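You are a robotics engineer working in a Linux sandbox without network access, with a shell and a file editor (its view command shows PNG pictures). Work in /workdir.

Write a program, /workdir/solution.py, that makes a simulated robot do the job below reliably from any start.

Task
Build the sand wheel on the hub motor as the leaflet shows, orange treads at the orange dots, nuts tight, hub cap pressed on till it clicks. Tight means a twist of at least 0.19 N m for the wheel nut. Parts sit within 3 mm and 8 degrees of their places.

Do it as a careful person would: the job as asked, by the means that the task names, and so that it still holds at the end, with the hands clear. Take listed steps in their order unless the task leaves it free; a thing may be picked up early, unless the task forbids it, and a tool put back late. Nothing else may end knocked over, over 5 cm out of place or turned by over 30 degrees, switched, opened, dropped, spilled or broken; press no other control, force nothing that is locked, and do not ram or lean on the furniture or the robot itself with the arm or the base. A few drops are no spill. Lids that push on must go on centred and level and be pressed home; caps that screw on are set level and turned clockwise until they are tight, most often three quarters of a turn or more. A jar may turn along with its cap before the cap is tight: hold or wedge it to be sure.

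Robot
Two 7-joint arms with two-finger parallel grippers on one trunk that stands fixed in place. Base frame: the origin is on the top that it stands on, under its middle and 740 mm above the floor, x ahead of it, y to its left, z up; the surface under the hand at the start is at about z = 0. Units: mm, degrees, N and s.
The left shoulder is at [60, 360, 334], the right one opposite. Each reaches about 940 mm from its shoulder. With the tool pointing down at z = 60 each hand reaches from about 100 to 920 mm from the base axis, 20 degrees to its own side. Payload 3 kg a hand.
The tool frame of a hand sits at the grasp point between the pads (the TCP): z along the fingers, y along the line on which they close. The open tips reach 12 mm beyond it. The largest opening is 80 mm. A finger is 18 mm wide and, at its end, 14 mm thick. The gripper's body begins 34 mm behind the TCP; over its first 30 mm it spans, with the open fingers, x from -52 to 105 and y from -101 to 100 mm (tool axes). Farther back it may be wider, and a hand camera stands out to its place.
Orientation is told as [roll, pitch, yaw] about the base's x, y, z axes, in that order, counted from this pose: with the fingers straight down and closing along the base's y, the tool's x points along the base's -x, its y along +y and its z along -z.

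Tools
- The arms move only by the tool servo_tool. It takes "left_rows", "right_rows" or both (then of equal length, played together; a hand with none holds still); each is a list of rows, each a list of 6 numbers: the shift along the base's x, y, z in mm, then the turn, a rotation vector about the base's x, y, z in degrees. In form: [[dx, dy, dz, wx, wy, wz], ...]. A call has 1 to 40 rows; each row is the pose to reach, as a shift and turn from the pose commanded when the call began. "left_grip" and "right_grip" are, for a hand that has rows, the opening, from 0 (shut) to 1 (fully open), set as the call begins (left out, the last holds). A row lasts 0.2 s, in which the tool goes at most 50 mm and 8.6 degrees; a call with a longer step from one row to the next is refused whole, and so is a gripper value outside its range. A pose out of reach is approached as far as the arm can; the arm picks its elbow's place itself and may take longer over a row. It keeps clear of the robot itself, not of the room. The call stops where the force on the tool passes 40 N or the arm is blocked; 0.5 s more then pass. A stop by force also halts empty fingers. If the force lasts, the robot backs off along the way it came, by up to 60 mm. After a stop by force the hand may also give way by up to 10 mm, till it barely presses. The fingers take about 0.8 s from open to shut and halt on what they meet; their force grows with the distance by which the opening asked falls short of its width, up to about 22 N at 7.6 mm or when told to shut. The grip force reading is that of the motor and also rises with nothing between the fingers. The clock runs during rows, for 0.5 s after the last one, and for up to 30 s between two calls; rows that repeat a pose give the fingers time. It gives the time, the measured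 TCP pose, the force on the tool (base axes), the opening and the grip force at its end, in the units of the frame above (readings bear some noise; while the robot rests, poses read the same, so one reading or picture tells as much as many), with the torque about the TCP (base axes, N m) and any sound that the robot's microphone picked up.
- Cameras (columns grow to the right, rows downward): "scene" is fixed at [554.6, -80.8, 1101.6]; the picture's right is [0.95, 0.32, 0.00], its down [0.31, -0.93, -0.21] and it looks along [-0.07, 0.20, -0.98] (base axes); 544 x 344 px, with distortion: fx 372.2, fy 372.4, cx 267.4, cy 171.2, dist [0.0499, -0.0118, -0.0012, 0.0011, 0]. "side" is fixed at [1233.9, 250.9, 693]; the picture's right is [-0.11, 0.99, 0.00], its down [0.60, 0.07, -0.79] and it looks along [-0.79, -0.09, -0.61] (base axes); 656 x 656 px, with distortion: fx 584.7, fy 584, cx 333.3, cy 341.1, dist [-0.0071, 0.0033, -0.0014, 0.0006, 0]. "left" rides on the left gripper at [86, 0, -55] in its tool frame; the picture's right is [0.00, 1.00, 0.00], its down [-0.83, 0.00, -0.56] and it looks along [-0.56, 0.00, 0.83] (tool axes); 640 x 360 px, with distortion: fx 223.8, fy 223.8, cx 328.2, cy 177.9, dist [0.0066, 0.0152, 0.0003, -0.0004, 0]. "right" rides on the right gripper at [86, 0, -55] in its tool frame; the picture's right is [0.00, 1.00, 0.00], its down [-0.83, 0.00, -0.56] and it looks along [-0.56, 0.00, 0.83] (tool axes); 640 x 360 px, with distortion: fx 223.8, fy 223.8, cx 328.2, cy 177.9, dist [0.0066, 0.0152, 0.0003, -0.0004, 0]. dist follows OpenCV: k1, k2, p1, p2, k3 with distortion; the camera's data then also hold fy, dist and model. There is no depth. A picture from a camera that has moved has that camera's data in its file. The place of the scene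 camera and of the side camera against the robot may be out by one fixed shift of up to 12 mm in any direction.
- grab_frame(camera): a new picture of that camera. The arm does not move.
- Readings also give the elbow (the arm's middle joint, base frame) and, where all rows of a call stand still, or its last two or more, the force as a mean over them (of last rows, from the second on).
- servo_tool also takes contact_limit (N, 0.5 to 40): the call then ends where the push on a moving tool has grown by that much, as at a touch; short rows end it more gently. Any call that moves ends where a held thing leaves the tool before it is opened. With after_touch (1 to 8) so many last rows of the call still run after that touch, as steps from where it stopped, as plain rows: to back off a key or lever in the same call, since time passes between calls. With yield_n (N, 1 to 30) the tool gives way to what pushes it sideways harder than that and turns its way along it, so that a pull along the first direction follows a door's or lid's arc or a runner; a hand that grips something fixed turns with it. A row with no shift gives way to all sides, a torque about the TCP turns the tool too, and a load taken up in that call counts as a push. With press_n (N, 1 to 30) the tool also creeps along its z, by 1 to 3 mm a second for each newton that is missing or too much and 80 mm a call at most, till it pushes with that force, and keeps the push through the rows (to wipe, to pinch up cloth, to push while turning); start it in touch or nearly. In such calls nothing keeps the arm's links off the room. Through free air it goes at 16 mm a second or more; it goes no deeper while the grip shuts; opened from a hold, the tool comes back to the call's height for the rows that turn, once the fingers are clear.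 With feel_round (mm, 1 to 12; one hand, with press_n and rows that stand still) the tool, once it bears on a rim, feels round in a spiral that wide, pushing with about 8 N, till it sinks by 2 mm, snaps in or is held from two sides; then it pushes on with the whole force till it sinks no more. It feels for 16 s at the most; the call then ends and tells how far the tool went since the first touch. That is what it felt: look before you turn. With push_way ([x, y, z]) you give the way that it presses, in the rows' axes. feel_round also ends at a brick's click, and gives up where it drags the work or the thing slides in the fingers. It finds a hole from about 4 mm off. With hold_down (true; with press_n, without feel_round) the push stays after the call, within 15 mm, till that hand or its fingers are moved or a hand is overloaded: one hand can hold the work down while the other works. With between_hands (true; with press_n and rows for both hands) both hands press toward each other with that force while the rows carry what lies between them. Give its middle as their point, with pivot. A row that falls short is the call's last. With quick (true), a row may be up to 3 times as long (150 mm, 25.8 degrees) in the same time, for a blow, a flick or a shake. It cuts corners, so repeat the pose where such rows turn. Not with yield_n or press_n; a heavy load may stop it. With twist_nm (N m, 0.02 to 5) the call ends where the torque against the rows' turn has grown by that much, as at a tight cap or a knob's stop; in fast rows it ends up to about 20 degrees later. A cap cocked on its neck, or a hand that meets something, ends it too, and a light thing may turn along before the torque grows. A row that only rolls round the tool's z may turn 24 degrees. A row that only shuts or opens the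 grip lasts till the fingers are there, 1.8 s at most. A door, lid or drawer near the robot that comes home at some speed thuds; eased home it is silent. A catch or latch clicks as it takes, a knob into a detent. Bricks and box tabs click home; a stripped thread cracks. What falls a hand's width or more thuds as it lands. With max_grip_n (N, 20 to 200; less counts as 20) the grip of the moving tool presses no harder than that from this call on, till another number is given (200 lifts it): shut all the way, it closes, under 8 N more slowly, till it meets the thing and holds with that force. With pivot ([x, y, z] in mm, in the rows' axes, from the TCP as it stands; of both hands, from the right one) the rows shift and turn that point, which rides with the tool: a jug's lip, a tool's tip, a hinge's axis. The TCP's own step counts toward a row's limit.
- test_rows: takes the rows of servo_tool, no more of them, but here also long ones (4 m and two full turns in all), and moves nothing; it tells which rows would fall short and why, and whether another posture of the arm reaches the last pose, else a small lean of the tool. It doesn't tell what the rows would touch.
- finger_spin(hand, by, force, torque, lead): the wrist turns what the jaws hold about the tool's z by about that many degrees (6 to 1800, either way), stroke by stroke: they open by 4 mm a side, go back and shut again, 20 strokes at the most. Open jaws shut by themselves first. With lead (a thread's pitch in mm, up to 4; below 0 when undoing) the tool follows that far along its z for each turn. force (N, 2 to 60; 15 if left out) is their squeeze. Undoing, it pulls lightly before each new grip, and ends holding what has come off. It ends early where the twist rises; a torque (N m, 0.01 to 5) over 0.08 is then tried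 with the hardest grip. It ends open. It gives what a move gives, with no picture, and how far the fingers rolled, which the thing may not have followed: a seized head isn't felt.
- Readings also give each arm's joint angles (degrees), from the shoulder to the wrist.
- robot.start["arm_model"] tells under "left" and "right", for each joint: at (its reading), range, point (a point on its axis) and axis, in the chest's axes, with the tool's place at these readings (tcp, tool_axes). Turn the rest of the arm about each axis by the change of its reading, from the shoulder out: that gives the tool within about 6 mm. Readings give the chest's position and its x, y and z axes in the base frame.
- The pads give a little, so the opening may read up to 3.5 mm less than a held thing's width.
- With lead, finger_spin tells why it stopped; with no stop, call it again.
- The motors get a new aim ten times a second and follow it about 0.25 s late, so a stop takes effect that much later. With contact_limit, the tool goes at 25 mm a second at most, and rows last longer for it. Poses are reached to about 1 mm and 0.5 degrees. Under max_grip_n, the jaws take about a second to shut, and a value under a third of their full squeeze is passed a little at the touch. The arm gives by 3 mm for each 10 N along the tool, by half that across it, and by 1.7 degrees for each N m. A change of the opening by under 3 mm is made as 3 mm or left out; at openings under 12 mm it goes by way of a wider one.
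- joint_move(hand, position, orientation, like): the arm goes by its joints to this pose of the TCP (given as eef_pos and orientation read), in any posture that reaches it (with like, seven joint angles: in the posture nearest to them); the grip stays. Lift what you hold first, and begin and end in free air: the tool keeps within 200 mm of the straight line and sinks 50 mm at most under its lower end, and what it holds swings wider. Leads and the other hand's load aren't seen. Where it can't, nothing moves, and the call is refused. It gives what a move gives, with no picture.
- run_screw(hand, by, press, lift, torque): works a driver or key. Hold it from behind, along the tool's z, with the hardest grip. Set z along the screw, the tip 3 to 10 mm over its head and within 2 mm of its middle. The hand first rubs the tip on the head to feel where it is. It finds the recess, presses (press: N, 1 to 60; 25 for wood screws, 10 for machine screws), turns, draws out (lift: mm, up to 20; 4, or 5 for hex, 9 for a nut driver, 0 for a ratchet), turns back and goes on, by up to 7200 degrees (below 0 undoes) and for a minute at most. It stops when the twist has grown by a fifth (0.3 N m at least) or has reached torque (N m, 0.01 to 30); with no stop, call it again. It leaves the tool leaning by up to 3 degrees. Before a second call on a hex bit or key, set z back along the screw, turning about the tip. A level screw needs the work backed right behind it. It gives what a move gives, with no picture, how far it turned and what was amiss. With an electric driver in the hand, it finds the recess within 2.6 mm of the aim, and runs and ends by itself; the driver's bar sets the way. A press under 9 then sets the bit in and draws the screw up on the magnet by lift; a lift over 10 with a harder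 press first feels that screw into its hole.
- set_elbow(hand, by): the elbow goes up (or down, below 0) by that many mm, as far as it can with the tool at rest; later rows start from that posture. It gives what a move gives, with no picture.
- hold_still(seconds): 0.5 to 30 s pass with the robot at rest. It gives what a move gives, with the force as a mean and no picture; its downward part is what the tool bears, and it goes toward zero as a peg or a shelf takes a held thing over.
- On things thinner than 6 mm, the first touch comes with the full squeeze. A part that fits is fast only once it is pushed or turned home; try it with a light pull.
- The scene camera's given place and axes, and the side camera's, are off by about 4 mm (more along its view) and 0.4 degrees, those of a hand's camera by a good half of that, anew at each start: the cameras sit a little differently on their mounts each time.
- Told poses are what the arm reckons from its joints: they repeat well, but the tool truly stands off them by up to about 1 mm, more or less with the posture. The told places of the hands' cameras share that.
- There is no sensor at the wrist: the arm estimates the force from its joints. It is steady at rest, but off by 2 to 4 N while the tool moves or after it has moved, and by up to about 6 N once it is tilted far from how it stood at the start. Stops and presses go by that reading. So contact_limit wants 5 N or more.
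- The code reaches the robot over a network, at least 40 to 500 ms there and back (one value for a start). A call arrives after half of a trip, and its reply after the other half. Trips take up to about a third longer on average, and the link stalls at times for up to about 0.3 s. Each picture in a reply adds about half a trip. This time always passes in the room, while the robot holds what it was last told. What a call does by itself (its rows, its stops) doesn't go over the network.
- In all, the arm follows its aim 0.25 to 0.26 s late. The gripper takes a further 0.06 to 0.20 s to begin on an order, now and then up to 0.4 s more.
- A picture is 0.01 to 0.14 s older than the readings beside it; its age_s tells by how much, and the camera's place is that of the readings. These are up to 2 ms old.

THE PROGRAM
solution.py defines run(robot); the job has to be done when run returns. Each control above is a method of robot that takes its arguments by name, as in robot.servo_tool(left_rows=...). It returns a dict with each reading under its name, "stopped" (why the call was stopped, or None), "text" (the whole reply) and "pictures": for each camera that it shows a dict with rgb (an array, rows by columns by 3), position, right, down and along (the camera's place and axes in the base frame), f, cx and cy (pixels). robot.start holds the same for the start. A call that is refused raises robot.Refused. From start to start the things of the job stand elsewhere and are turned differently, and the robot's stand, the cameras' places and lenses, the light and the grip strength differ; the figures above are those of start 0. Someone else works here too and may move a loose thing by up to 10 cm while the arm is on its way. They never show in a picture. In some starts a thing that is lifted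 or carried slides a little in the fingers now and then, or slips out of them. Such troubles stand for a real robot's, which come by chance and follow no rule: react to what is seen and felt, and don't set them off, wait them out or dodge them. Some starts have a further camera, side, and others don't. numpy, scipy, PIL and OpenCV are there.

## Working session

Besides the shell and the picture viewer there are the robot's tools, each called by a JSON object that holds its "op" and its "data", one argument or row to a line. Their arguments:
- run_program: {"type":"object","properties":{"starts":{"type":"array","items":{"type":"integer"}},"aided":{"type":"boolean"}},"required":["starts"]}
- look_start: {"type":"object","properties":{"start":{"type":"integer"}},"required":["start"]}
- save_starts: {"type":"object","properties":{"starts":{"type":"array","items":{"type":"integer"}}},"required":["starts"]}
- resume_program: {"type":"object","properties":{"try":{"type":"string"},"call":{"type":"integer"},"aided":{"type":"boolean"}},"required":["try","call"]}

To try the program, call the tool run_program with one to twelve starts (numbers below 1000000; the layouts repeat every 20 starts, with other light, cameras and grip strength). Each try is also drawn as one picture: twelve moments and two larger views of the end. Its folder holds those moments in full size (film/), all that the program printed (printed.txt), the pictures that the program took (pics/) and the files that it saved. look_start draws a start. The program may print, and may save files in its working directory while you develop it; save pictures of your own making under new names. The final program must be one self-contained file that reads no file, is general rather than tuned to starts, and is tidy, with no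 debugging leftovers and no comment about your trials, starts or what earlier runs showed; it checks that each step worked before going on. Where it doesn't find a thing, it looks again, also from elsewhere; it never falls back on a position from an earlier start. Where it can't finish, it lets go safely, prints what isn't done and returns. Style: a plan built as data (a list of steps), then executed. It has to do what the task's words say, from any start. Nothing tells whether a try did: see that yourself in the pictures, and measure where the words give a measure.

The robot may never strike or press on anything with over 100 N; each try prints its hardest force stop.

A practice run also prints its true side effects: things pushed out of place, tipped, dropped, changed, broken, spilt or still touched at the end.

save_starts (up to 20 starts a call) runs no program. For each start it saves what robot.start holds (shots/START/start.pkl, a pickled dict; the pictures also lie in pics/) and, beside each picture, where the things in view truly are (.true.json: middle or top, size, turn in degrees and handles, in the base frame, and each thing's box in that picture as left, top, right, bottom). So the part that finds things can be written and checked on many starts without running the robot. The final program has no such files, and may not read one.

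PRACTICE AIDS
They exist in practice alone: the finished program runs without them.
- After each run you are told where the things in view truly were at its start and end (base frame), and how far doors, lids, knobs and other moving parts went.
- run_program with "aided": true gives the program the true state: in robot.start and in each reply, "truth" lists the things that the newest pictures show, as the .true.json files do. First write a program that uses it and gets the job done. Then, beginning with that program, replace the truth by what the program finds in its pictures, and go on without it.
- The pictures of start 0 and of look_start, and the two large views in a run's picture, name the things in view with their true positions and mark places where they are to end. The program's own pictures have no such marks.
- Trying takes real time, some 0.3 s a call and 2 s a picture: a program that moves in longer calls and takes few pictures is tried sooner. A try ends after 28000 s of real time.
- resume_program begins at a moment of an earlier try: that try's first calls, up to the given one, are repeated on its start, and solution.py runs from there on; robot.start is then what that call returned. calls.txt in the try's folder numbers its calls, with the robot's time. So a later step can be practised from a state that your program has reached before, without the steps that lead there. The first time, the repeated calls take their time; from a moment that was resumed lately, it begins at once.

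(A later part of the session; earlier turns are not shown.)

```bash
cd /workdir; wc src/*; ls runs | tail -8; df -h . | tail -1; nproc
```

```text
  107   408  2980 src/a_geom.py
  262  1708 12775 src/b_shapes.py
  135   831  6927 src/c_view.py
  252  1672 13613 src/d_find.py
  196  1098  9511 src/e_arm.py
  193  1360  9989 src/f_bench.py
  218  1490 12383 src/g_plan.py
  475  2555 24036 src/h_job.py
   76   337  2658 src/z_run.py
 1914 11459 94872 total
028_start71
028_start73
028_start74
028_start75
028_start76
028_start77
028_start78
028_start79
/dev/vda        252G  3.5G   78G   5% /
2
```

```bash
cd /workdir; cat src/h_job*
```

```text
# ---------------------------------------------------------------- doing the job

HOMES = {"left": over((500, 540, 320), 0), "right": over((490, -470, 380), 10)}

# Where the hands look over the bench from: x and y from the motor's axis, yaw and pitch.
SURVEY = {"right": [(300, -60, 20, 0), (210, 80, 70, 0), (90, 100, 90, 10), (-50, 110, 90, 10),
                    (-180, 100, 110, 10), (-290, 60, 110, 0), (-250, -40, 60, 10)],
          "left": [(-150, 170, -150, 20), (-30, 160, -90, 15), (110, 160, -90, 15), (230, 170, -90, 15),
                   (340, 170, -90, 10), (300, 200, 0, -10)]}

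TIGHT = 0.19    # N m


class Job:
    def __init__(self, robot):
        self.hands = [Hand(robot, side, HOMES[side]) for side in ("left", "right")]
        self.bench = Bench()
        self.planner = Planner(self.bench, self.hands)
        self.done = set()
        self.lost = []      # where parts were last known that have gone missing

    # ------------------------------------------------------------ moving

    def travel(self, hand, goal, gap=None, then=()):
        """Go through free air, if there is a way; the other hand makes room unless they work together."""
        other = self.planner.other(hand)
        if goal is not hand.home and not other.load:
            self.park(other)
        rows = self.planner.way(hand, goal, gap, then)
        if rows is None and (goal is hand.home or hand.strayed() and not other.load):
            hand.straighten()
            rows = self.planner.way(hand, goal, gap, then)
        if rows is None:
            self.planner.failed.append((hand, then[-1] if len(then) else goal))
            return False
        stop = hand.cruise(rows, gap)
        self.check_load(hand)
        if not stop and 2.5 < apart(hand.pose, goal)[0] < 30:
            stop = hand.move(goal)
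        if stop or apart(hand.pose, goal)[0] > 8:
            self.planner.failed.append((hand, then[-1] if len(then) else goal))
            raise Trouble(f"the {hand.side} hand did not get to {goal[:3, 3].round()}: {stop}")
        return True

    def park(self, hand):
        if apart(hand.pose, hand.home)[0] > 20:
            if not self.travel(hand, hand.home):
                raise Trouble(f"the {hand.side} hand has no way back to its side")
            if hand.strayed():
                hand.straighten()

    def check_load(self, hand):
        if hand.load and hand.reply["stopped"]:
            hand.play([hand.aim] * 3)
        if hand.load and hand.gap < 4:
            part, hand.load = hand.load, None
            self.lose(part)
            raise Trouble(f"the {part.kind.name} slipped out of the {hand.side} hand at {part.place.round()}")

    # ------------------------------------------------------------ looking

    def look(self, hand):
        view = hand.look()
        if self.bench.board is not None:
            view.tints = tints(view, moved(self.bench.board, BOARD.solids), BOARD_TOP)
        return view

    def look_round(self, place, count, hands=None, back=130.0, pitches=(0,)):
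        """Views of a place from up to so many sides."""
        views, hands = [], hands or sorted(self.hands, key=lambda hand: np.linalg.norm(hand.pose[:3, 3] - place))
        sides = list(zip(np.arange(count) * 360 / count - 150, itertools.cycle(pitches)))
        for hand in hands:
            for yaw, pitch in list(sides):
                tools = np.array([over(place, yaw + a, pitch + b, back) for b in (0, 20) for a in (0, 30, -30)])
                able = np.isfinite(self.planner.costs(hand, tools, 80, self.bench.things(), (), 9.0))
                if any(self.travel(hand, tool, 80) for tool in tools[able][:2]):
                    views.append(self.look(hand))
                    sides.remove((yaw, pitch))
        return views

    def lose(self, part):
        self.bench.parts.remove(part)
        self.done.discard(part.step)
        self.lost.append(part.place.copy())

    def find_motor(self):
        hand = self.hands[1]
        for x, y, yaw in ((470, -30, 90), (470, 20, 0), (330, 0, 60), (620, 0, 60)):
            if self.travel(hand, over((x, y, 300), yaw, 20), 80):
                pose, score = find_level(MOTOR, 55, FLANGE_HEIGHT, self.look(hand), range(0, 360, 15))[0]
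                if score > PLAIN:
                    self.bench.parts = [Part(HUB, upright(pose), "fixed")]
                    return
        raise Trouble("the hub motor is not to be seen")

    def calibrate(self):
        """Learn how each hand's camera sits, from the motor seen from all sides."""
        motor, poses = self.bench.of(HUB)[0], []
        near = [heading(motor.pose[:3, 0]) + a for a in (-4, 0, 4)]
        for hand in self.hands:
            hand.mount.error, hand.mount.offset = np.eye(4), np.zeros(3)
            views = self.look_round(motor.place, 4, [hand], 155, (-10, 22))
            seen = [(view, *find_level(MOTOR, 55, FLANGE_HEIGHT, view, near)[0]) for view in views]
            seen = [(view, pose) for view, pose, score in seen if score > SURE and apart(pose, motor.pose)[0] < 30]
            if len(seen) < 3:
                raise Trouble(f"the {hand.side} camera showed the motor in only {len(seen)} views")
            slopes = np.vstack([np.c_[np.eye(3), -view.told[:3, :3]] for view, _ in seen] + [np.r_[UP, 0, 0, 0]])
            places = np.concatenate([pose[:3, 3] for _, pose in seen] + [[FLANGE_HEIGHT]])
            place, error = np.split(np.linalg.lstsq(slopes, places, rcond=None)[0], 2)
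            hand.mount.error = shift(*error)
            pose, score = fit(MOTOR, frame(place, UP, seen[0][1][:3, 1]), [view for view, _ in seen],
                              give=level(3, 2, 0.5, 0.15), mount=hand.mount)
            if score < PLAIN:
                raise Trouble(f"the {hand.side} camera's views of the motor do not agree")
            poses.append(upright(pose))
        motor.pose = stepped(poses[0], between(*poses) / 2)
        for hand, pose in zip(self.hands, poses):
            hand.mount.offset = motor.place - pose[:3, 3]
        self.bench.board = motor.pose @ shift(z=-FLANGE_HEIGHT) @ turn(z=-90)

    def survey(self, aside=0.0):
        """Look over the whole bench for the parts."""
        views = []
        for hand in self.hands[::-1]:
            for x, y, yaw, pitch in SURVEY[hand.side]:
                tools = [self.bench.board @ over((x + aside, y, z), yaw + aside, pitch) for z in (180, 230)]
                if any(self.travel(hand, tool, 80) for tool in tools):
                    views.append(self.look(hand))
        self.bench.take_stock(views, np.array([0, -140, 1.5]), np.array([930, 340, 75]))

    def search(self, place):
        """Look for missing parts round a place."""
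        low = np.array([place[0] - 150, place[1] - 150, 1.5])
        on_wheel = np.linalg.norm((place - self.bench.of(HUB)[0].place)[:2]) < 200
        views = self.look_round(np.r_[place[:2], 60 if on_wheel else 20], 5, back=170)
        if len(views) > 2:
            self.bench.take_stock(views, low, low + [300, 300, 180 if on_wheel else 80])

    def sight(self, hand, part, guesses, view=None):
        """Fit a part in the hand's camera, beginning at the guesses. Tells the pose and its score."""
        other = self.planner.other(hand)
        screens = np.concatenate([self.bench.screens(part), moved(other.pose, gripper(round(other.gap)).solids)])
        doubt, colour = PLAIN if part.kind.shape is TREAD else 1.0, 0.35
        if part in (hand.load, other.load):
            doubt, colour = SURE + 0.08, 0.0
        pose, score = identify(part.kind, guesses, [view or self.look(hand)], screens, doubt, colour)
        return part.kind.shape.nearest(pose, part.pose), score

    def sight_load(self, hand):
        """See how the part really sits in the fingers. Gives the view."""
        part, view = hand.load, self.look(hand)
        pose, score = self.sight(hand, part, [part.pose], view)
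        if score < PLAIN:
            slips = [hand.pose @ shift(x, 0, z) @ turn(y=a) @ inv(hand.grasp)
                     for x in (-6, 0, 6) for z in (-6, 0, 6, 12) for a in (-40, -20, 0, 20, 40)]
            slipped, rival = self.sight(hand, part, slips, view)
            if rival > score + 0.05:
                pose, score = slipped, rival
        if score > SURE:
            part.pose, hand.grasp = pose, inv(pose) @ hand.pose
        return view

    # ------------------------------------------------------------ taking and giving

    def grip(self, take):
        """From the stand-off, close in on a part and shut the jaws on it."""
        hand, start = take.hand, take.hand.aim
        hand.move(take.tool @ shift(z=8 - STAND_OFF))
        hand.move(take.tool, 5, contact_limit=10)
        short = apart(hand.pose, take.tool)[0]
        if short < 3.5:
            hand.set_gap(0)
            if abs(hand.gap - take.width) < 4.5:
                return
        felt = f"shut to {hand.gap} mm" if short < 3.5 else f"stopped {short:.0f} mm short"
        hand.set_gap(take.gap)
        hand.move(start)
        self.planner.failed.append((hand, take.tool))
        raise Trouble(f"the {hand.side} hand {felt} at the {take.part.kind.name}")

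    def release(self, hand):
        hand.load = None
        hand.set_gap(hand.gap + LET_GO)
        hand.move(hand.aim @ shift(z=-STAND_OFF), 20)

    def pick(self, parts, seats=None):
        """Lift one of the parts. Gives the hand that holds it."""
        refused = len(self.planner.failed)
        for take in self.planner.picks(parts, seats):
            hand, part = take.hand, take.part
            if len(self.planner.failed) > refused + 60:
                break
            if len(self.planner.failed) > refused and self.planner.shunned(hand, take.tool):
                continue
            onward = [take.tool @ shift(z=4), shift(z=50) @ take.tool, take.tool]
            if not self.travel(hand, take.tool @ shift(z=-STAND_OFF), take.gap, onward):
                continue
            pose, score = self.sight(hand, part, [part.pose])
            if score < SURE or part.kind.shape.differs(pose, part.pose) > 7:
                self.planner.failed.append((hand, take.tool))
                if score > PLAIN:
                    part.pose = pose
                else:
                    self.lose(part)
                raise Trouble(f"the {part.kind.name} at {part.place.round()} is not as it was seen before")
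            part.pose = upright(pose, 1.5 if part.kind in RIMS else 7.0 if part.kind.shape.round_part else 4.0)
            self.grip(take)
            hand.load, hand.grasp = part, inv(part.pose) @ hand.pose
            hand.move(shift(z=20) @ hand.aim, 5)
            hand.move(shift(z=30) @ hand.aim, 15)
            self.check_load(hand)
            self.sight_load(hand)
            return hand
        return None

    def hand_over(self, giver, seats):
        """Pass the held part to the other hand, in a grasp that can seat it."""
        part, taker = giver.load, self.planner.other(giver)
        ends, tried = self.planner.seating_costs(taker, part, seats), 0
        for _, index in self.planner.partners(part, giver.grasp, giver.gap, ends)[:8]:
            take = Take(taker, part, index, part.kind.grasps.widths[index] + 14, 0.0)
            for place in self.planner.meeting_places(giver, part, giver.grasp, giver.gap, index)[:3]:
                tried += 1
                if tried > 8 or not self.travel(giver, place @ giver.grasp):
                    continue
                self.sight_load(giver)
                if not self.travel(taker, take.tool @ shift(z=-STAND_OFF), take.gap, [take.tool]):
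                    continue
                pose, score = self.sight(taker, part, [part.pose])
                if score > SURE:
                    giver.grasp, part.pose = inv(pose) @ giver.pose, pose
                if clearance(gripper(round(take.gap)), take.tool, [(gripper(round(giver.gap)), giver.pose)])[0] < 0.5:
                    raise Trouble(f"the {part.kind.name} has slid too far to be handed over")
                self.grip(take)
                taker.load, taker.grasp = part, inv(part.pose) @ taker.pose
                self.release(giver)
                self.park(giver)
                self.check_load(taker)
                self.sight_load(taker)
                return taker
        raise Trouble(f"the hands found no way to pass the {part.kind.name} on")

    def set_down(self, hand):
        """Set the held part down on a free spot."""
        part = hand.load
        for place in self.planner.resting_places(hand):
            if self.travel(hand, shift(z=30) @ place @ hand.grasp, then=[place @ hand.grasp]):
                self.sight_load(hand)
                hand.move(shift(z=12) @ place @ hand.grasp, 10)
                hand.move(shift(z=-4) @ place @ hand.grasp, 2, contact_limit=6)
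                self.check_load(hand)
                self.release(hand)
                part.pose, score = self.sight(hand, part, [place])
                if score < SURE:
                    self.lose(part)
                return
        raise Trouble(f"there is no free spot in reach for the {part.kind.name}")

    def move_aside(self, parts):
        hand = self.pick(parts)
        if hand is None:
            raise Trouble(f"no hand can take the {parts[0].kind.name} at {parts[0].place.round()}")
        self.set_down(hand)

    def make_room(self):
        """Move aside each part that the wheel would cover or shut in as it grows."""
        wheel = (WHOLE_WHEEL, self.bench.board)
        for part in self.bench.loose(*SMALL_PARTS):
            if np.linalg.norm((part.place - self.bench.board[:3, 3])[:2]) < 190:
                takes = self.planner.takes(part, self.bench.things(*self.bench.loose()) + [wheel])
                lifted = [shift(z=rise) @ part.pose for rise in (0, 30, 60)]
                if len(takes) < 6 or clearance(part.kind.shape, lifted, [wheel]).min() < 0:
                    self.move_aside([part])

    # ------------------------------------------------------------ building

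    def seat_of(self, step):
        return self.bench.of(step.base)[0].pose @ step.seat

    def mount(self, step):
        """Fetch a part of the step's kind and seat it."""
        kind = step.kind
        if not self.bench.loose(kind):
            self.survey(aside=25.0 * (-1) ** len(self.planner.failed))
        parts = self.bench.loose(kind)
        if not parts:
            raise Trouble(f"no loose {kind.name} is to be seen")
        seats = np.array([self.seat_of(step) @ turn(z=a) for a in range(0, 360, kind.symmetry)])
        way_in = [shift(z=rise) @ seats[0] for rise in (0, 30, 60)]
        for part in self.bench.loose():
            if clearance(kind.shape, way_in, [(part.kind.shape, part.pose)]).min() < 0:
                if part.kind is kind:
                    parts = [part]
                else:
                    self.move_aside([part])
        hand = self.pick(parts, seats)
        if hand is None:
            others = [part for part in self.bench.loose(*SMALL_PARTS) if part not in parts]
            self.move_aside(sorted(others, key=lambda part: np.linalg.norm(part.place - parts[0].place))[:1] or parts)
            raise Trouble(f"the {kind.name} was shut in")
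        if not np.isfinite(self.planner.seat_costs(hand, hand.load, hand.grasp, hand.gap, seats)).any():
            hand = self.hand_over(hand, seats)
        self.seat(hand, step, seats)

    def aim_at_seat(self, hand, step, seat):
        """Look at the held part and at what it goes on, in one picture. Gives the seat as seen."""
        view, base = self.sight_load(hand), self.bench.of(step.base)[0]
        pose, score = fit(base.kind.shape, base.pose, [view], (2, 1.5, 1, 1), level(1, 0.3, 0.7, 0.2), self.bench.screens(base))
        if not np.isfinite(self.planner.seat_costs(hand, hand.load, hand.grasp, hand.gap, seat[None])[0]):
            raise Trouble(f"the {step.kind.name} has slid too far in the fingers to be seated")
        return pose @ inv(base.pose) @ seat if score > SURE else seat

    def seat(self, hand, step, seats):
        """Lower the held part into its place, let go, and see that it sits there."""
        part, kind = hand.load, step.kind
        above, near = shift(z=kind.entry + 30), shift(z=kind.entry + 9)
        if kind.shape is TREAD:
            above, near = shift(6, 0, 2 * TREAD_HALF + 18), shift(3) @ near
        costs = self.planner.seat_costs(hand, part, hand.grasp, hand.gap, seats)
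        planned = next((seat for seat in seats[np.argsort(costs)[:min(3, np.isfinite(costs).sum())]]
                        if self.travel(hand, seat @ above @ hand.grasp, then=[seat @ hand.grasp])), None)
        if planned is None:
            raise Trouble(f"the {hand.side} hand finds no way to seat the {kind.name}")
        seat = self.aim_at_seat(hand, step, planned)
        hand.move(seat @ above @ hand.grasp)
        for attempt in range(4):
            hand.move(seat @ near @ hand.grasp, 5, contact_limit=8)
            self.check_load(hand)
            seat = self.aim_at_seat(hand, step, planned)
            hand.move(seat @ shift(z=kind.entry + 3) @ hand.grasp, 4, contact_limit=8)
            hand.move(seat @ shift(z=kind.deepest) @ hand.grasp, 2 + kind.entry / 40, contact_limit=8)
            if attempt % 2 and (inv(seat) @ part.pose)[2, 3] > kind.home:
                hand.play([hand.aim] * 2, press_n=10, feel_round=3, push_way=[0, 0, -1])
            self.check_load(hand)
            height = (inv(seat) @ part.pose)[2, 3]
            if height < kind.home:
                break
            print(f"the {kind.name} stopped {height:.0f} mm over its seat")
            hand.move(shift(z=max(0, kind.entry + 6 - height)) @ hand.aim, 5)
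        else:
            hand.move(seat @ above @ hand.grasp, 10)
            raise Trouble(f"the {kind.name} does not go in")
        self.release(hand)
        part.pose, part.step = seat @ shift(z=kind.rest), step
        self.confirm(hand, part)

    def sits(self, part):
        """Whether a part, as last seen, is where its step puts it."""
        off = inv(self.seat_of(part.step)) @ part.pose
        turned = 0 if part.kind.shape.round_part else wrap(heading(off[:3, 0]), part.kind.symmetry)
        return (np.hypot(*off[:2, 3]) < 2.8 and -3 < off[2, 3] < part.kind.rest + 3.5
                and abs(turned) < 7 and angle(off[:3, 2], UP) < (2.5 if part.kind in RIMS else 7))

    def confirm(self, hand, part):
        """See that a part is in its seat; if one view leaves doubt, look from all sides."""
        expected = part.pose
        part.pose, score = self.sight(hand, part, [expected])
        if score < SURE or not self.sits(part):
            self.verify([part], self.look_round(expected[:3, 3], 3, back=110))

    def verify(self, parts, views):
        """Check seated parts against the views; those that are not in place are loose or lost again."""
        wrong = []
        for part in parts:
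            part.pose, score = identify(part.kind, [part.pose], views, self.bench.screens(part), SURE, 0.5)
            if score < SURE:
                self.lose(part)
                wrong.append(part)
            elif not self.sits(part):
                self.done.discard(part.step)
                part.step = None
                wrong.append(part)
        if wrong:
            raise Trouble("not in place: " + ", ".join(f"{part.kind.name} at {part.place.round()}" for part in wrong))

    def check_treads(self):
        rim = self.bench.of(WHITE_RIM)[0]
        views = self.look_round(rim.place + 30 * UP, 4, back=130)
        self.verify(self.bench.of(ORANGE_TREAD, BLACK_TREAD), views)

    def above(self, place, gap, height):
        """Bring a hand, fingers down, to this height over a place on the wheel."""
        tools = np.array([over(place + height * UP, yaw) for yaw in range(0, 360, 30)])
        options = [(cost + np.linalg.norm(hand.pose[:3, 3] - place) / 200 + abs(joint + 45) / 60, i, hand.side)
                   for hand in self.hands for i, (cost, joint) in enumerate(zip(
                       self.planner.costs(hand, tools, gap, self.bench.things()), hand.arm.solve(tools)[0][:, 6]))]
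        for cost, i, side in sorted(options)[:8]:
            hand = self.hands[side == "right"]
            if np.isfinite(cost) and self.travel(hand, tools[i], gap):
                return hand
        raise Trouble(f"no hand gets over {place.round()}")

    def seated_by(self, step):
        return next(part for part in self.bench.parts if part.step is step)

    def reach_nut(self, step):
        """See how high a nut stands on its stud, and put the open jaws round it. Gives the hand and the height."""
        nut, seat = self.seated_by(step), self.seat_of(step)[:3, 3]
        hand = self.above(seat, 38, 50)
        self.confirm(hand, nut)
        hand = self.above(seat, 38, 50)
        height = np.clip(nut.place[2] - seat[2] - 0.5, 0.5, 7)
        if hand.move(shift(z=height + 15.5 - 50) @ hand.aim, 5, contact_limit=10):
            raise Trouble("the fingers have met something on their way round the nut")
        return hand, height

    def screw_down(self, step):
        """Spin a nut down its stud until it meets the rim."""
        for _ in range(6):
            hand, height = self.reach_nut(step)
            stop = hand.call("finger_spin", hand=hand.side, by=780, force=25, torque=0.3, lead=1.0)
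            hand.move(shift(z=30) @ hand.aim, 10)
            if height < (4 if stop else 1):
                return
        raise Trouble("the nut does not go down its stud")

    def tighten(self, step):
        """Turn a nut on with the hardest grip until it bears the twist that is asked for."""
        hand, _ = self.reach_nut(step)
        start, twists = hand.aim, []
        while len(twists) < 12 and sum(twist > TIGHT + 0.03 for twist in twists) < 3:
            hand.set_gap(0)
            hand.play([start @ turn(z=a) for a in range(8, 65, 8)])
            held = hand.twist()
            hand.set_gap(38)
            twists.append(abs(held - hand.twist()))
            hand.move(start)
        hand.move(shift(z=30) @ start, 10)
        print(f"  it bears {np.median(twists[-3:]):.2f} N m", np.round(twists, 2).tolist())
        if np.median(twists[-3:]) < TIGHT:
            raise Trouble("the nut is not tight")

    def press_home(self, step):
        """Press the cap down with the shut fingers until it clicks."""
        cap, seat = self.seated_by(step), self.seat_of(step)[:3, 3]
        hand = self.above(seat, 0, 45)
        top, touching = hand.aim, shift(z=-22) @ hand.aim
        for force in (18, 30, 30):
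            hand.move(touching, 2, contact_limit=6)
            hand.play([hand.aim] * 8, press_n=force)
            hand.move(top, 10)
            hand.move(top)
            if force > 18 and any("snap" in either.heard or "click" in either.heard for either in self.hands):
                hand.move(shift(z=20) @ top, gap=60)
                self.confirm(hand, cap)
                return
        raise Trouble("the cap has not clicked")

    def clear_hands(self):
        for hand in self.hands:
            self.park(hand)

    # ------------------------------------------------------------ mending

    def tidy_up(self):
        """After trouble: set down what a hand still holds, and look for what has gone missing."""
        for hand in self.hands:
            self.check_load(hand)
            if hand.load:
                self.park(self.planner.other(hand))
                self.set_down(hand)
        while self.lost:
            place = self.lost.pop()
            if self.bench.missing():
                self.search(place)

    def let_go(self):
        """Lower what a hand still holds until it rests, open the jaws and clear the hands."""
        for hand in self.hands:
            if hand.load:
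                hand.move(shift(z=-hand.pose[2, 3]) @ hand.aim, 5, contact_limit=8)
                self.release(hand)
        self.clear_hands()
```

```bash
cd /workdir; cat src/e_arm.py src/f_bench.py
```

```text
# ---------------------------------------------------------------- arms

class Trouble(Exception):
    """A step did not work; the text says what was seen or felt."""


class Kinematics:
    """One arm's joints, worked out for many poses at once, with the elbow kept up."""

    def __init__(self, start, side):
        model = start["arm_model"][side]
        chest = shift(*start["chest position"])
        chest[:3, :3] = np.transpose(start["chest axes"])
        tool = shift(*model["tcp"])
        tool[:3, :3] = np.transpose(model["tool_axes"])
        self.tool = frame(apply(chest, tool[:3, 3]), (chest @ tool)[:3, 2], (chest @ tool)[:3, 1])
        self.points = apply(chest, model["point"])
        self.axes = unit(np.array(model["axis"]) @ chest[:3, :3].T)
        self.at = np.array(model["at"], float)
        self.low, self.high = np.array(model["range"], float).T
        self.shoulder = self.points[0]

    def forward(self, joints):
        """Tool poses, and each joint's point and axis."""
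        joints = np.atleast_2d(joints)
        n = len(joints)
        spin, offset = np.tile(np.eye(3), (n, 1, 1)), np.zeros((n, 3))
        points, axes = np.zeros((n, 7, 3)), np.zeros((n, 7, 3))
        for j in range(7):
            axes[:, j] = spin @ self.axes[j]
            points[:, j] = spin @ self.points[j] + offset
            spin = spin @ Rotation.from_rotvec(
                np.outer(joints[:, j] - self.at[j], self.axes[j]), degrees=True).as_matrix()
            offset = points[:, j] - spin @ self.points[j]
        poses = np.tile(np.eye(4), (n, 1, 1))
        poses[:, :3, :3] = spin @ self.tool[:3, :3]
        poses[:, :3, 3] = spin @ self.tool[:3, 3] + offset
        return poses, points, axes

    def solve(self, poses):
        """Joint angles for tool poses, and the degrees left to the nearest joint's end."""
        poses = np.asarray(poses).reshape(-1, 4, 4)
        joints = np.tile(self.at, (len(poses), 1))
        joints[:, [2, 4]] = 0
        wrist = poses[:, :3, 3] - 200 * poses[:, :3, 2] - self.shoulder
        bearing = np.degrees(np.arctan2(wrist[:, 1], wrist[:, 0]))
        first = heading(self.tool[:3, 3] - self.shoulder)
        joints[:, 0] += wrap(bearing - first) * np.sign(self.axes[0, 2])
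        now, _, axes = self.forward(joints)
        quat = Rotation.from_matrix(now[:, :3, :3].transpose(0, 2, 1) @ poses[:, :3, :3]).as_quat()
        sense = np.sign(np.sum(axes[:, 6] * now[:, :3, 2], 1))
        joints[:, 6] += sense * 2 * np.degrees(np.arctan2(quat[:, 2], quat[:, 3]))
        free = [0, 1, 3, 4, 5, 6]
        for _ in range(25):
            now, points, axes = self.forward(joints)
            spin = Rotation.from_matrix(poses[:, :3, :3] @ now[:, :3, :3].transpose(0, 2, 1))
            error = np.c_[(poses[:, :3, 3] - now[:, :3, 3]) / 300, spin.as_rotvec()]
            lever = np.cross(axes, now[:, None, :3, 3] - points) / 300
            slope = np.concatenate([lever, axes], 2)[:, free]
            step = np.linalg.solve(slope @ slope.transpose(0, 2, 1) + 1e-3 * np.eye(6),
                                   slope @ error[..., None])[..., 0]
            step *= np.minimum(1, 0.35 / (np.abs(step).max(1, keepdims=True) + 1e-9))
            joints[:, free] += np.degrees(step)
        middle = (self.low + self.high) / 2
        joints = middle + wrap(joints - middle)
        margin = np.minimum(joints - self.low, self.high - joints).min(1)
        return joints, np.where(np.abs(error).max(1) < 0.004, margin, -180.0)


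def line(start, goal, pace=45.0, swing=8.0):
    """Rows along a straight way, of at most pace mm and swing degrees each."""
    far, turned = apart(start, goal)
    n = int(max(1, np.ceil(far / pace), np.ceil(turned / swing)))
    return [stepped(start, between(start, goal) * (i + 1) / n) for i in range(n)]


class Hand:
    """One arm with its gripper and camera, and the part that it holds."""

    def __init__(self, robot, side, home):
        self.robot, self.side, self.home = robot, side, home
        self.arm, self.mount = Kinematics(robot.start, side), Mount()
        self.load, self.grasp, self.heard = None, None, ""
        self.read(robot.start)
        self.aim = self.pose

    def read(self, reply):
        side = self.side
        self.pose = shift(*(reply[side + "_eef_pos"] + self.mount.offset))
        told = Rotation.from_euler("xyz", reply[side + "_orientation"], degrees=True)
        self.pose[:3, :3] = told.as_matrix() @ FINGERS_DOWN[:3, :3]
        self.reply, self.gap = reply, reply[side + "_finger_gap"]
        self.heard += str(reply.get("heard", ""))
        if self.load:
            self.load.pose = self.pose @ inv(self.grasp)

    def call(self, tool, **arguments):
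        """Use one of the robot's tools. Tells why it was stopped, if it was."""
        try:
            self.read(getattr(self.robot, tool)(**arguments))
        except self.robot.Refused as refusal:
            raise Trouble(f"{tool} was refused: {refusal}")
        self.aim = self.pose
        return self.reply["stopped"]

    def rows(self, poses):
        """The poses as rows from the present aim; their turn goes on evenly past half a circle."""
        rows = [np.zeros(6)]
        for pose in poses:
            short = between(self.aim, pose)
            long = short - np.r_[0, 0, 0, 360 * unit(short[3:])]
            rows.append(min(short, long, key=lambda row: np.linalg.norm(row - rows[-1])))
        return {self.side + "_rows": [row.tolist() for row in rows[1:]]}

    def play(self, poses, gap=None, **options):
        """Run through these poses, one a row. Tells why it was stopped, if it was."""
        if gap is not None:
            options[self.side + "_grip"] = float(np.clip(gap / 80, 0, 1))
        for first in range(0, len(poses), 36):
            some = poses[first:first + 36]
            stop = self.call("servo_tool", **self.rows(line(self.aim, some[0], 48, 8.5) + some[1:]), **options)
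            far, turned = apart(self.pose, some[-1])
            if stop or far > 40 or turned > 15:
                return stop or "the arm fell short"
            if far < 2 and turned < 1.5:
                self.aim = some[-1]
        return None

    def cruise(self, poses, gap=None):
        """Run through poses in free air. The elbow tends to sink as the tool leans, so it is raised on the way."""
        leans = np.cumsum([angle(a[:3, 2], b[:3, 2]) for a, b in zip([self.aim] + poses, poses)])
        for _, leg in itertools.groupby(zip(leans // 30, poses), key=lambda pair: pair[0]):
            stop = self.play([pose for _, pose in leg], gap)
            if stop:
                return stop
            plain, margin = self.arm.solve(self.pose)
            sunk = self.arm.forward(plain)[1][0, 3, 2] - self.reply[self.side + "_elbow"][2]
            if sunk > 50 and margin[0] > 5:
                self.call("set_elbow", hand=self.side, by=sunk)
        return None

    def move(self, goal, pace=45.0, **options):
        """Go straight to a pose."""
        return self.play(line(self.aim, goal, pace) + [goal], **options)

    def set_gap(self, gap):
        self.play([self.aim] * 5, gap)

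    def sweep(self, start, goal):
        """Rows along the way that the joints allow, kept from sagging between the two poses."""
        far, turned = apart(start, goal)
        if turned < 20 and np.linalg.norm((goal - start)[:2, 3]) < 150:
            return line(start, goal) if far + turned > 0.1 else []
        joints, margin = self.arm.solve([start, goal])
        if margin.min() < -90:
            return line(start, goal)
        parts = np.linspace(0, 1, 241)
        way = self.arm.forward(joints[0] + np.outer(parts, joints[1] - joints[0]))[0]
        way[:, 2, 3] = np.maximum(way[:, 2, 3], start[2, 3] + parts * (goal[2, 3] - start[2, 3]))
        way[0], way[-1] = start, goal
        rows = [start]
        for before, pose in zip(way, way[1:]):
            far, turned = apart(rows[-1], pose)
            if far > 45 or turned > 8.2:
                rows.append(before)
        return rows[1:] + [goal]

    def reaches(self, poses):
        """Ask the robot whether the arm can run through these poses."""
        some = np.unique(np.linspace(0, len(poses) - 1, 40).round().astype(int))
        try:
            return "every row is in reach" in self.robot.test_rows(**self.rows([poses[i] for i in some]))["text"]
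        except self.robot.Refused:
            return False

    def strayed(self):
        """Whether the arm's posture is far from the plain one for which ways are planned."""
        return np.abs(self.arm.solve(self.pose)[0] - self.reply[self.side + "_joint angles"]).max() > 70

    def straighten(self):
        """Rise into free air, and go by the joints to the plain posture at the hand's own side."""
        self.move(shift(z=max(0.0, 420 - self.pose[2, 3])) @ self.aim, 15)
        told = Rotation.from_matrix((self.home @ FINGERS_DOWN)[:3, :3]).as_euler("xyz", degrees=True)
        self.call("joint_move", hand=self.side, position=self.home[:3, 3].tolist(), orientation=told.tolist(),
                  like=self.arm.solve(self.home)[0][0].tolist())

    def twist(self):
        """The torque on the tool about the upright, with the arm at rest."""
        self.call("hold_still", seconds=1.0)
        return self.reply[self.side + "_moment"][2]

    def look(self):
        picture = self.robot.grab_frame(camera=self.side)["pictures"][self.side]
        return View(picture, self.mount, self.pose, self.gap)


# ---------------------------------------------------------------- the kit and the bench

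STAND_OFF = 55.0    # from how far back the fingers come to a part, and how far they leave it


class Grasps:
    """Tool poses in a part's frame, with the width gripped, a cost, and whether they can seat it.

    A family is a spot between the pads' middles, the line on which they close, the width there, a
    cost, and how far the fingers may lean when the part is seated (below 0: it can't be)."""

    def __init__(self, shape, families, tilts=range(0, 360, 15), depths=(0, 4)):
        rows = []
        for (spot, closing, width, cost, most), tilt, depth in itertools.product(families, tilts, depths):
            along = -UP if abs(closing[2]) < 0.5 else polar(1, 0)
            pose = frame(spot, along, closing) @ turn(y=tilt) @ shift(z=-3 - depth)
            rows.append((pose, width, cost + depth / 3, lean(pose) < most + 1))
        poses, widths, costs, seating = (np.array(column) for column in zip(*rows))
        free = np.zeros(len(rows), bool)
        for width in set(widths):
            some = widths == width
            free[some] = clearance(gripper(round(width + 4)), poses[some], [(shape, np.eye(4))], 1.0) > 0
        self.poses, self.widths, self.costs, self.seating = poses[free], widths[free], costs[free], seating[free]


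def tread_grasps():
    families = []
    for sign in (1, -1):
        for z, cost, most in ((14, 0, 30), (0, 1, -1), (-14, 0.5, -1)):
            families.append(((4.6, 0, z), sign * polar(1, 90), 52.2, cost + 0.5, most))
        for a, z, cost, most in ((0, 14, 0, 30), (0, -14, 0, -1), (9.5, 0, 1, -1), (8, -9, 1, -1),
                                 (8, 9, 1, -1), (-9, -17, 1.5, -1), (-9, 17, 1.5, -1)):
            families.append((polar(76.1, a, z) - [SLOT_RADIUS, 0, 0], sign * polar(1, a), 25.8, cost, most))
        families.append(((0, 0, -TAB_LENGTH / 2), sign * UP, 2 * TREAD_HALF + TAB_LENGTH, 3, -1))
    return Grasps(TREAD, families)


def round_grasps(shape, spots, every=20, tilts=(*range(0, 360, 15), 52.5, -52.5, 127.5, -127.5)):
    """Grasps across a part's axis; a spot is a height, and the rest of a family."""
    return Grasps(shape, [((0, 0, z), polar(1, a), *rest) for z, *rest in spots
                          for a in range(every // 2, 360, every)], tilts, [0])


@dataclass(eq=False)
class Kind:
    name: str
    count: int
    shape: Shape
    tints: tuple
    grasps: Grasps = None
    symmetry: int = 360     # turned by so many degrees, it sits in the wheel as well
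    entry: float = 0.0      # the height over its seat at which it begins to engage,
    home: float = 0.0       # below which it may be let go,
    deepest: float = 0.0    # down to which it is pushed,
    rest: float = 0.0       # and at which it then rests


TREAD_GRASPS = tread_grasps()
HUB = Kind("hub motor", 1, MOTOR, ())
WHITE_RIM = Kind("slotted rim", 1, SLOTTED_RIM, (),
                 round_grasps(SLOTTED_RIM, [(19, 39.5, 0, 0)], 20, [0]), 120, 74.5, 16, 4, 0)
BLUE_RIM = Kind("outer rim", 1, OUTER_RIM, (BLUE,),
                round_grasps(OUTER_RIM, [(11, 32.5, 0, 0)], 30, [0]), 120, 22, 5, -3, 0)
ORANGE_TREAD = Kind("orange tread", 3, TREAD, (ORANGE,), TREAD_GRASPS, 360, TAB_LENGTH, 4.2, -2, 0)
BLACK_TREAD = Kind("black tread", 6, TREAD, (BLACK,), TREAD_GRASPS, 360, TAB_LENGTH, 4.2, -2, 0)
WHEEL_NUT = Kind("wheel nut", 3, NUT, (BLACK, BRASS), round_grasps(
    NUT, [(11, 25, 0, 15), (5.3, 25, 0.5, -1), (-11, 14.8, 0.5, -1), (-14, 14.8, 1, -1)]),
    30, 10, 9, 3, 6.5)
HUB_CAP = Kind("hub cap", 1, CAP, (RED,), round_grasps(
    CAP, [(8, 32, 0, 45), (1.5, 32, 0.5, -1), (-4.5, 32, 0.5, -1), (-8.5, 32, 1, -1)]),
    5, 6.5, 4.5, -1, 1.0)
RIMS, SMALL_PARTS = (WHITE_RIM, BLUE_RIM), (ORANGE_TREAD, HUB_CAP, BLACK_TREAD, WHEEL_NUT)


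@dataclass(eq=False)
class Part:
    kind: Kind
    pose: np.ndarray
    step: object = None     # the step that has seated it; None while it is loose

    @property
    def place(self):
        return self.pose[:3, 3]


# In the base frame: the table, the robot's own feet, and the side of the table where the leaflet stands.
TABLE = Body([box(-400, 1500, -900, 900, -200, 0)], np.zeros((1, 3)))
FEET = blocks_body(drum(57, 0, 30, 3, 0), drum(47, 0, 125, 3, 0), drum(26, 0, 900, 3, 0),
                   *(block for y in (360, -360) for block in (
                       drum(80, 0, 140, 60, y), drum(66, 0, 400, 60, y), box(-95, 30, y - 92, y + 92, 0, 60))), pitch=25)
LEAFLET = blocks_body(np.array([(x, y, z) for x, front in ((110, -150), (250, -138), (650, -138), (770, -165))
                                for y, z in ((front, 0), (front - 155, 272), (-430, 0), (-430, 272))], float), pitch=40)

# From the board's foot under the motor's axis: the board and the holders on it.
FLANGE_HEIGHT, BOARD_TOP = 57.0, 11.0
BOARD = Body([box(-356, 356, -138, 180, -5, BOARD_TOP)], box(-356, 356, -138, 180, 0, BOARD_TOP))
RAILS = [(side * x, y) for x in (154, 237, 320) for side, y in ((-1, 76), (1, 76), (1, 142))]
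PEGS, CAP_SEAT, HOLDER_TOP = [(x, 142) for x in (-255, -195, -135)], (-320, 144), 20.0
HOLDERS = [(blocks_body(box(-w, w, -d, d, BOARD_TOP, HOLDER_TOP), pitch=6), shift(*place))
           for w, d, places in ((20, 13, RAILS), (2, 2, PEGS), (21, 21, [CAP_SEAT])) for place in places]
WHOLE_WHEEL = blocks_body(drum(93, FLANGE_HEIGHT, 146), pitch=6)


class Bench:
    """Where the parts are."""

    def __init__(self):
        self.parts, self.board = [], None

    def of(self, *kinds):
        return [part for part in self.parts if part.kind in kinds]

    def loose(self, *kinds):
        return [part for part in self.of(*(kinds or RIMS + SMALL_PARTS)) if part.step is None]

    def missing(self, kinds=RIMS + SMALL_PARTS):
        counts = {kind: kind.count - len(self.of(kind)) for kind in kinds}
        return {kind: count for kind, count in counts.items() if count > 0}

    def bodies(self, *without):
        return [(part.kind.shape, part.pose) for part in self.parts if part not in without]

    def things(self, *without):
        """All that a hand could touch, but these parts."""
        things = [(body, np.eye(4)) for body in (TABLE, FEET, LEAFLET)] + self.bodies(*without)
        if self.board is not None:
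            things += [(BOARD, self.board)] + [(body, self.board @ place) for body, place in HOLDERS]
        return things

    def screens(self, *without):
        """The solids that may hide a part from a camera."""
        return np.concatenate([FEET.solids] + [moved(pose, body.solids) for body, pose in self.bodies(*without)])

    def floor(self, place):
        """The height of the table, the board or the wheel under a place."""
        solids = np.concatenate([moved(self.board, BOARD.solids)] + [
            moved(part.pose, part.kind.shape.solids) for part in self.of(HUB, *RIMS)])
        heights = np.arange(np.floor(place[2]), 0, -1.0)
        below = heights[outside(solids, np.c_[np.tile(place[:2], (len(heights), 1)), heights]) < 0.6]
        return below[0] if len(below) else 0.0

    def free_spots(self, part):
        """Level spots with room round them for a part and a hand, the roomiest first."""
        spots = np.array([(x, y, 0.0) for x in range(-240, 301, 30) for y in (*range(-90, 141, 30), 235, 255)])
        spots = apply(self.board, spots[np.linalg.norm(spots, axis=1) > 150 + part.kind.shape.radius])
        spots[:, 2] = [self.floor(spot + 12 * UP) for spot in spots]
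        holders = np.concatenate([moved(self.board @ place, body.solids) for body, place in HOLDERS])
        room = np.minimum(outside(self.screens(part), spots + 8 * UP), outside(holders, spots + 5 * UP) + 15)
        order = np.argsort(-np.minimum(room, 100) + 0.05 * np.linalg.norm(spots - part.place, axis=1))
        return spots[order[room[order] > part.kind.shape.radius + 20]]

    def free_rails(self, part):
        """The poses in which a tread would stand in a pair of rails, clear of the other parts."""
        poses = np.array([self.board @ shift(x, y, HOLDER_TOP + TREAD_HALF) @ turn(z=a)
                          for x, y in RAILS for a in (90, -90)])
        return poses[clearance(TREAD, poses, self.bodies(part), 20.0) > 15]

    def take_stock(self, views, low, high):
        """Check the loose parts in a box of space against the views, and look there for the missing ones."""
        for part in self.loose():
            if (low < part.place).all() and (part.place < high).all() and len(nearest_views(views, part.place)) > 2:
                part.pose, score = identify(part.kind, [part.pose], views, self.screens(part), PLAIN, 0.5)
                if score < SURE:
                    self.parts.remove(part)
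        for kind in self.missing(RIMS):
            self.find_rim(kind, views)
        screens, board = self.screens(), moved(self.board, BOARD.solids)
        found = find_parts(self.missing(SMALL_PARTS), views, low, high,
                           lambda cells: (outside(screens, cells) < 4) | (outside(board, cells) < 0),
                           screens, self.floor)
        self.parts += [Part(kind, upright(pose)) for kind, pose in found]

    def find_rim(self, kind, views):
        found = []
        for view in views:
            guesses = [pose for pose, _ in find_level(kind.shape, 82, BOARD_TOP + 9, view)
                       if outside(self.screens(), pose[:3, 3]) > 20]
            found += [identify(kind, [pose], views, self.screens(), 1.0) for pose in guesses[:2]]
            if found and max(score for _, score in found) > PLAIN:
                break
        pose, score = max(found, key=lambda guess: guess[1], default=(None, 0))
        if score > SURE:
            self.parts.append(Part(kind, upright(pose, 1.5)))


def upright(pose, within=4.0):
    """The pose with its z axis made plumb, if it nearly is."""
    for up in (UP, -UP):
        if angle(pose[:3, 2], up) < within:
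            return frame(pose[:3, 3], up, pose[:3, 1])
    return pose
```

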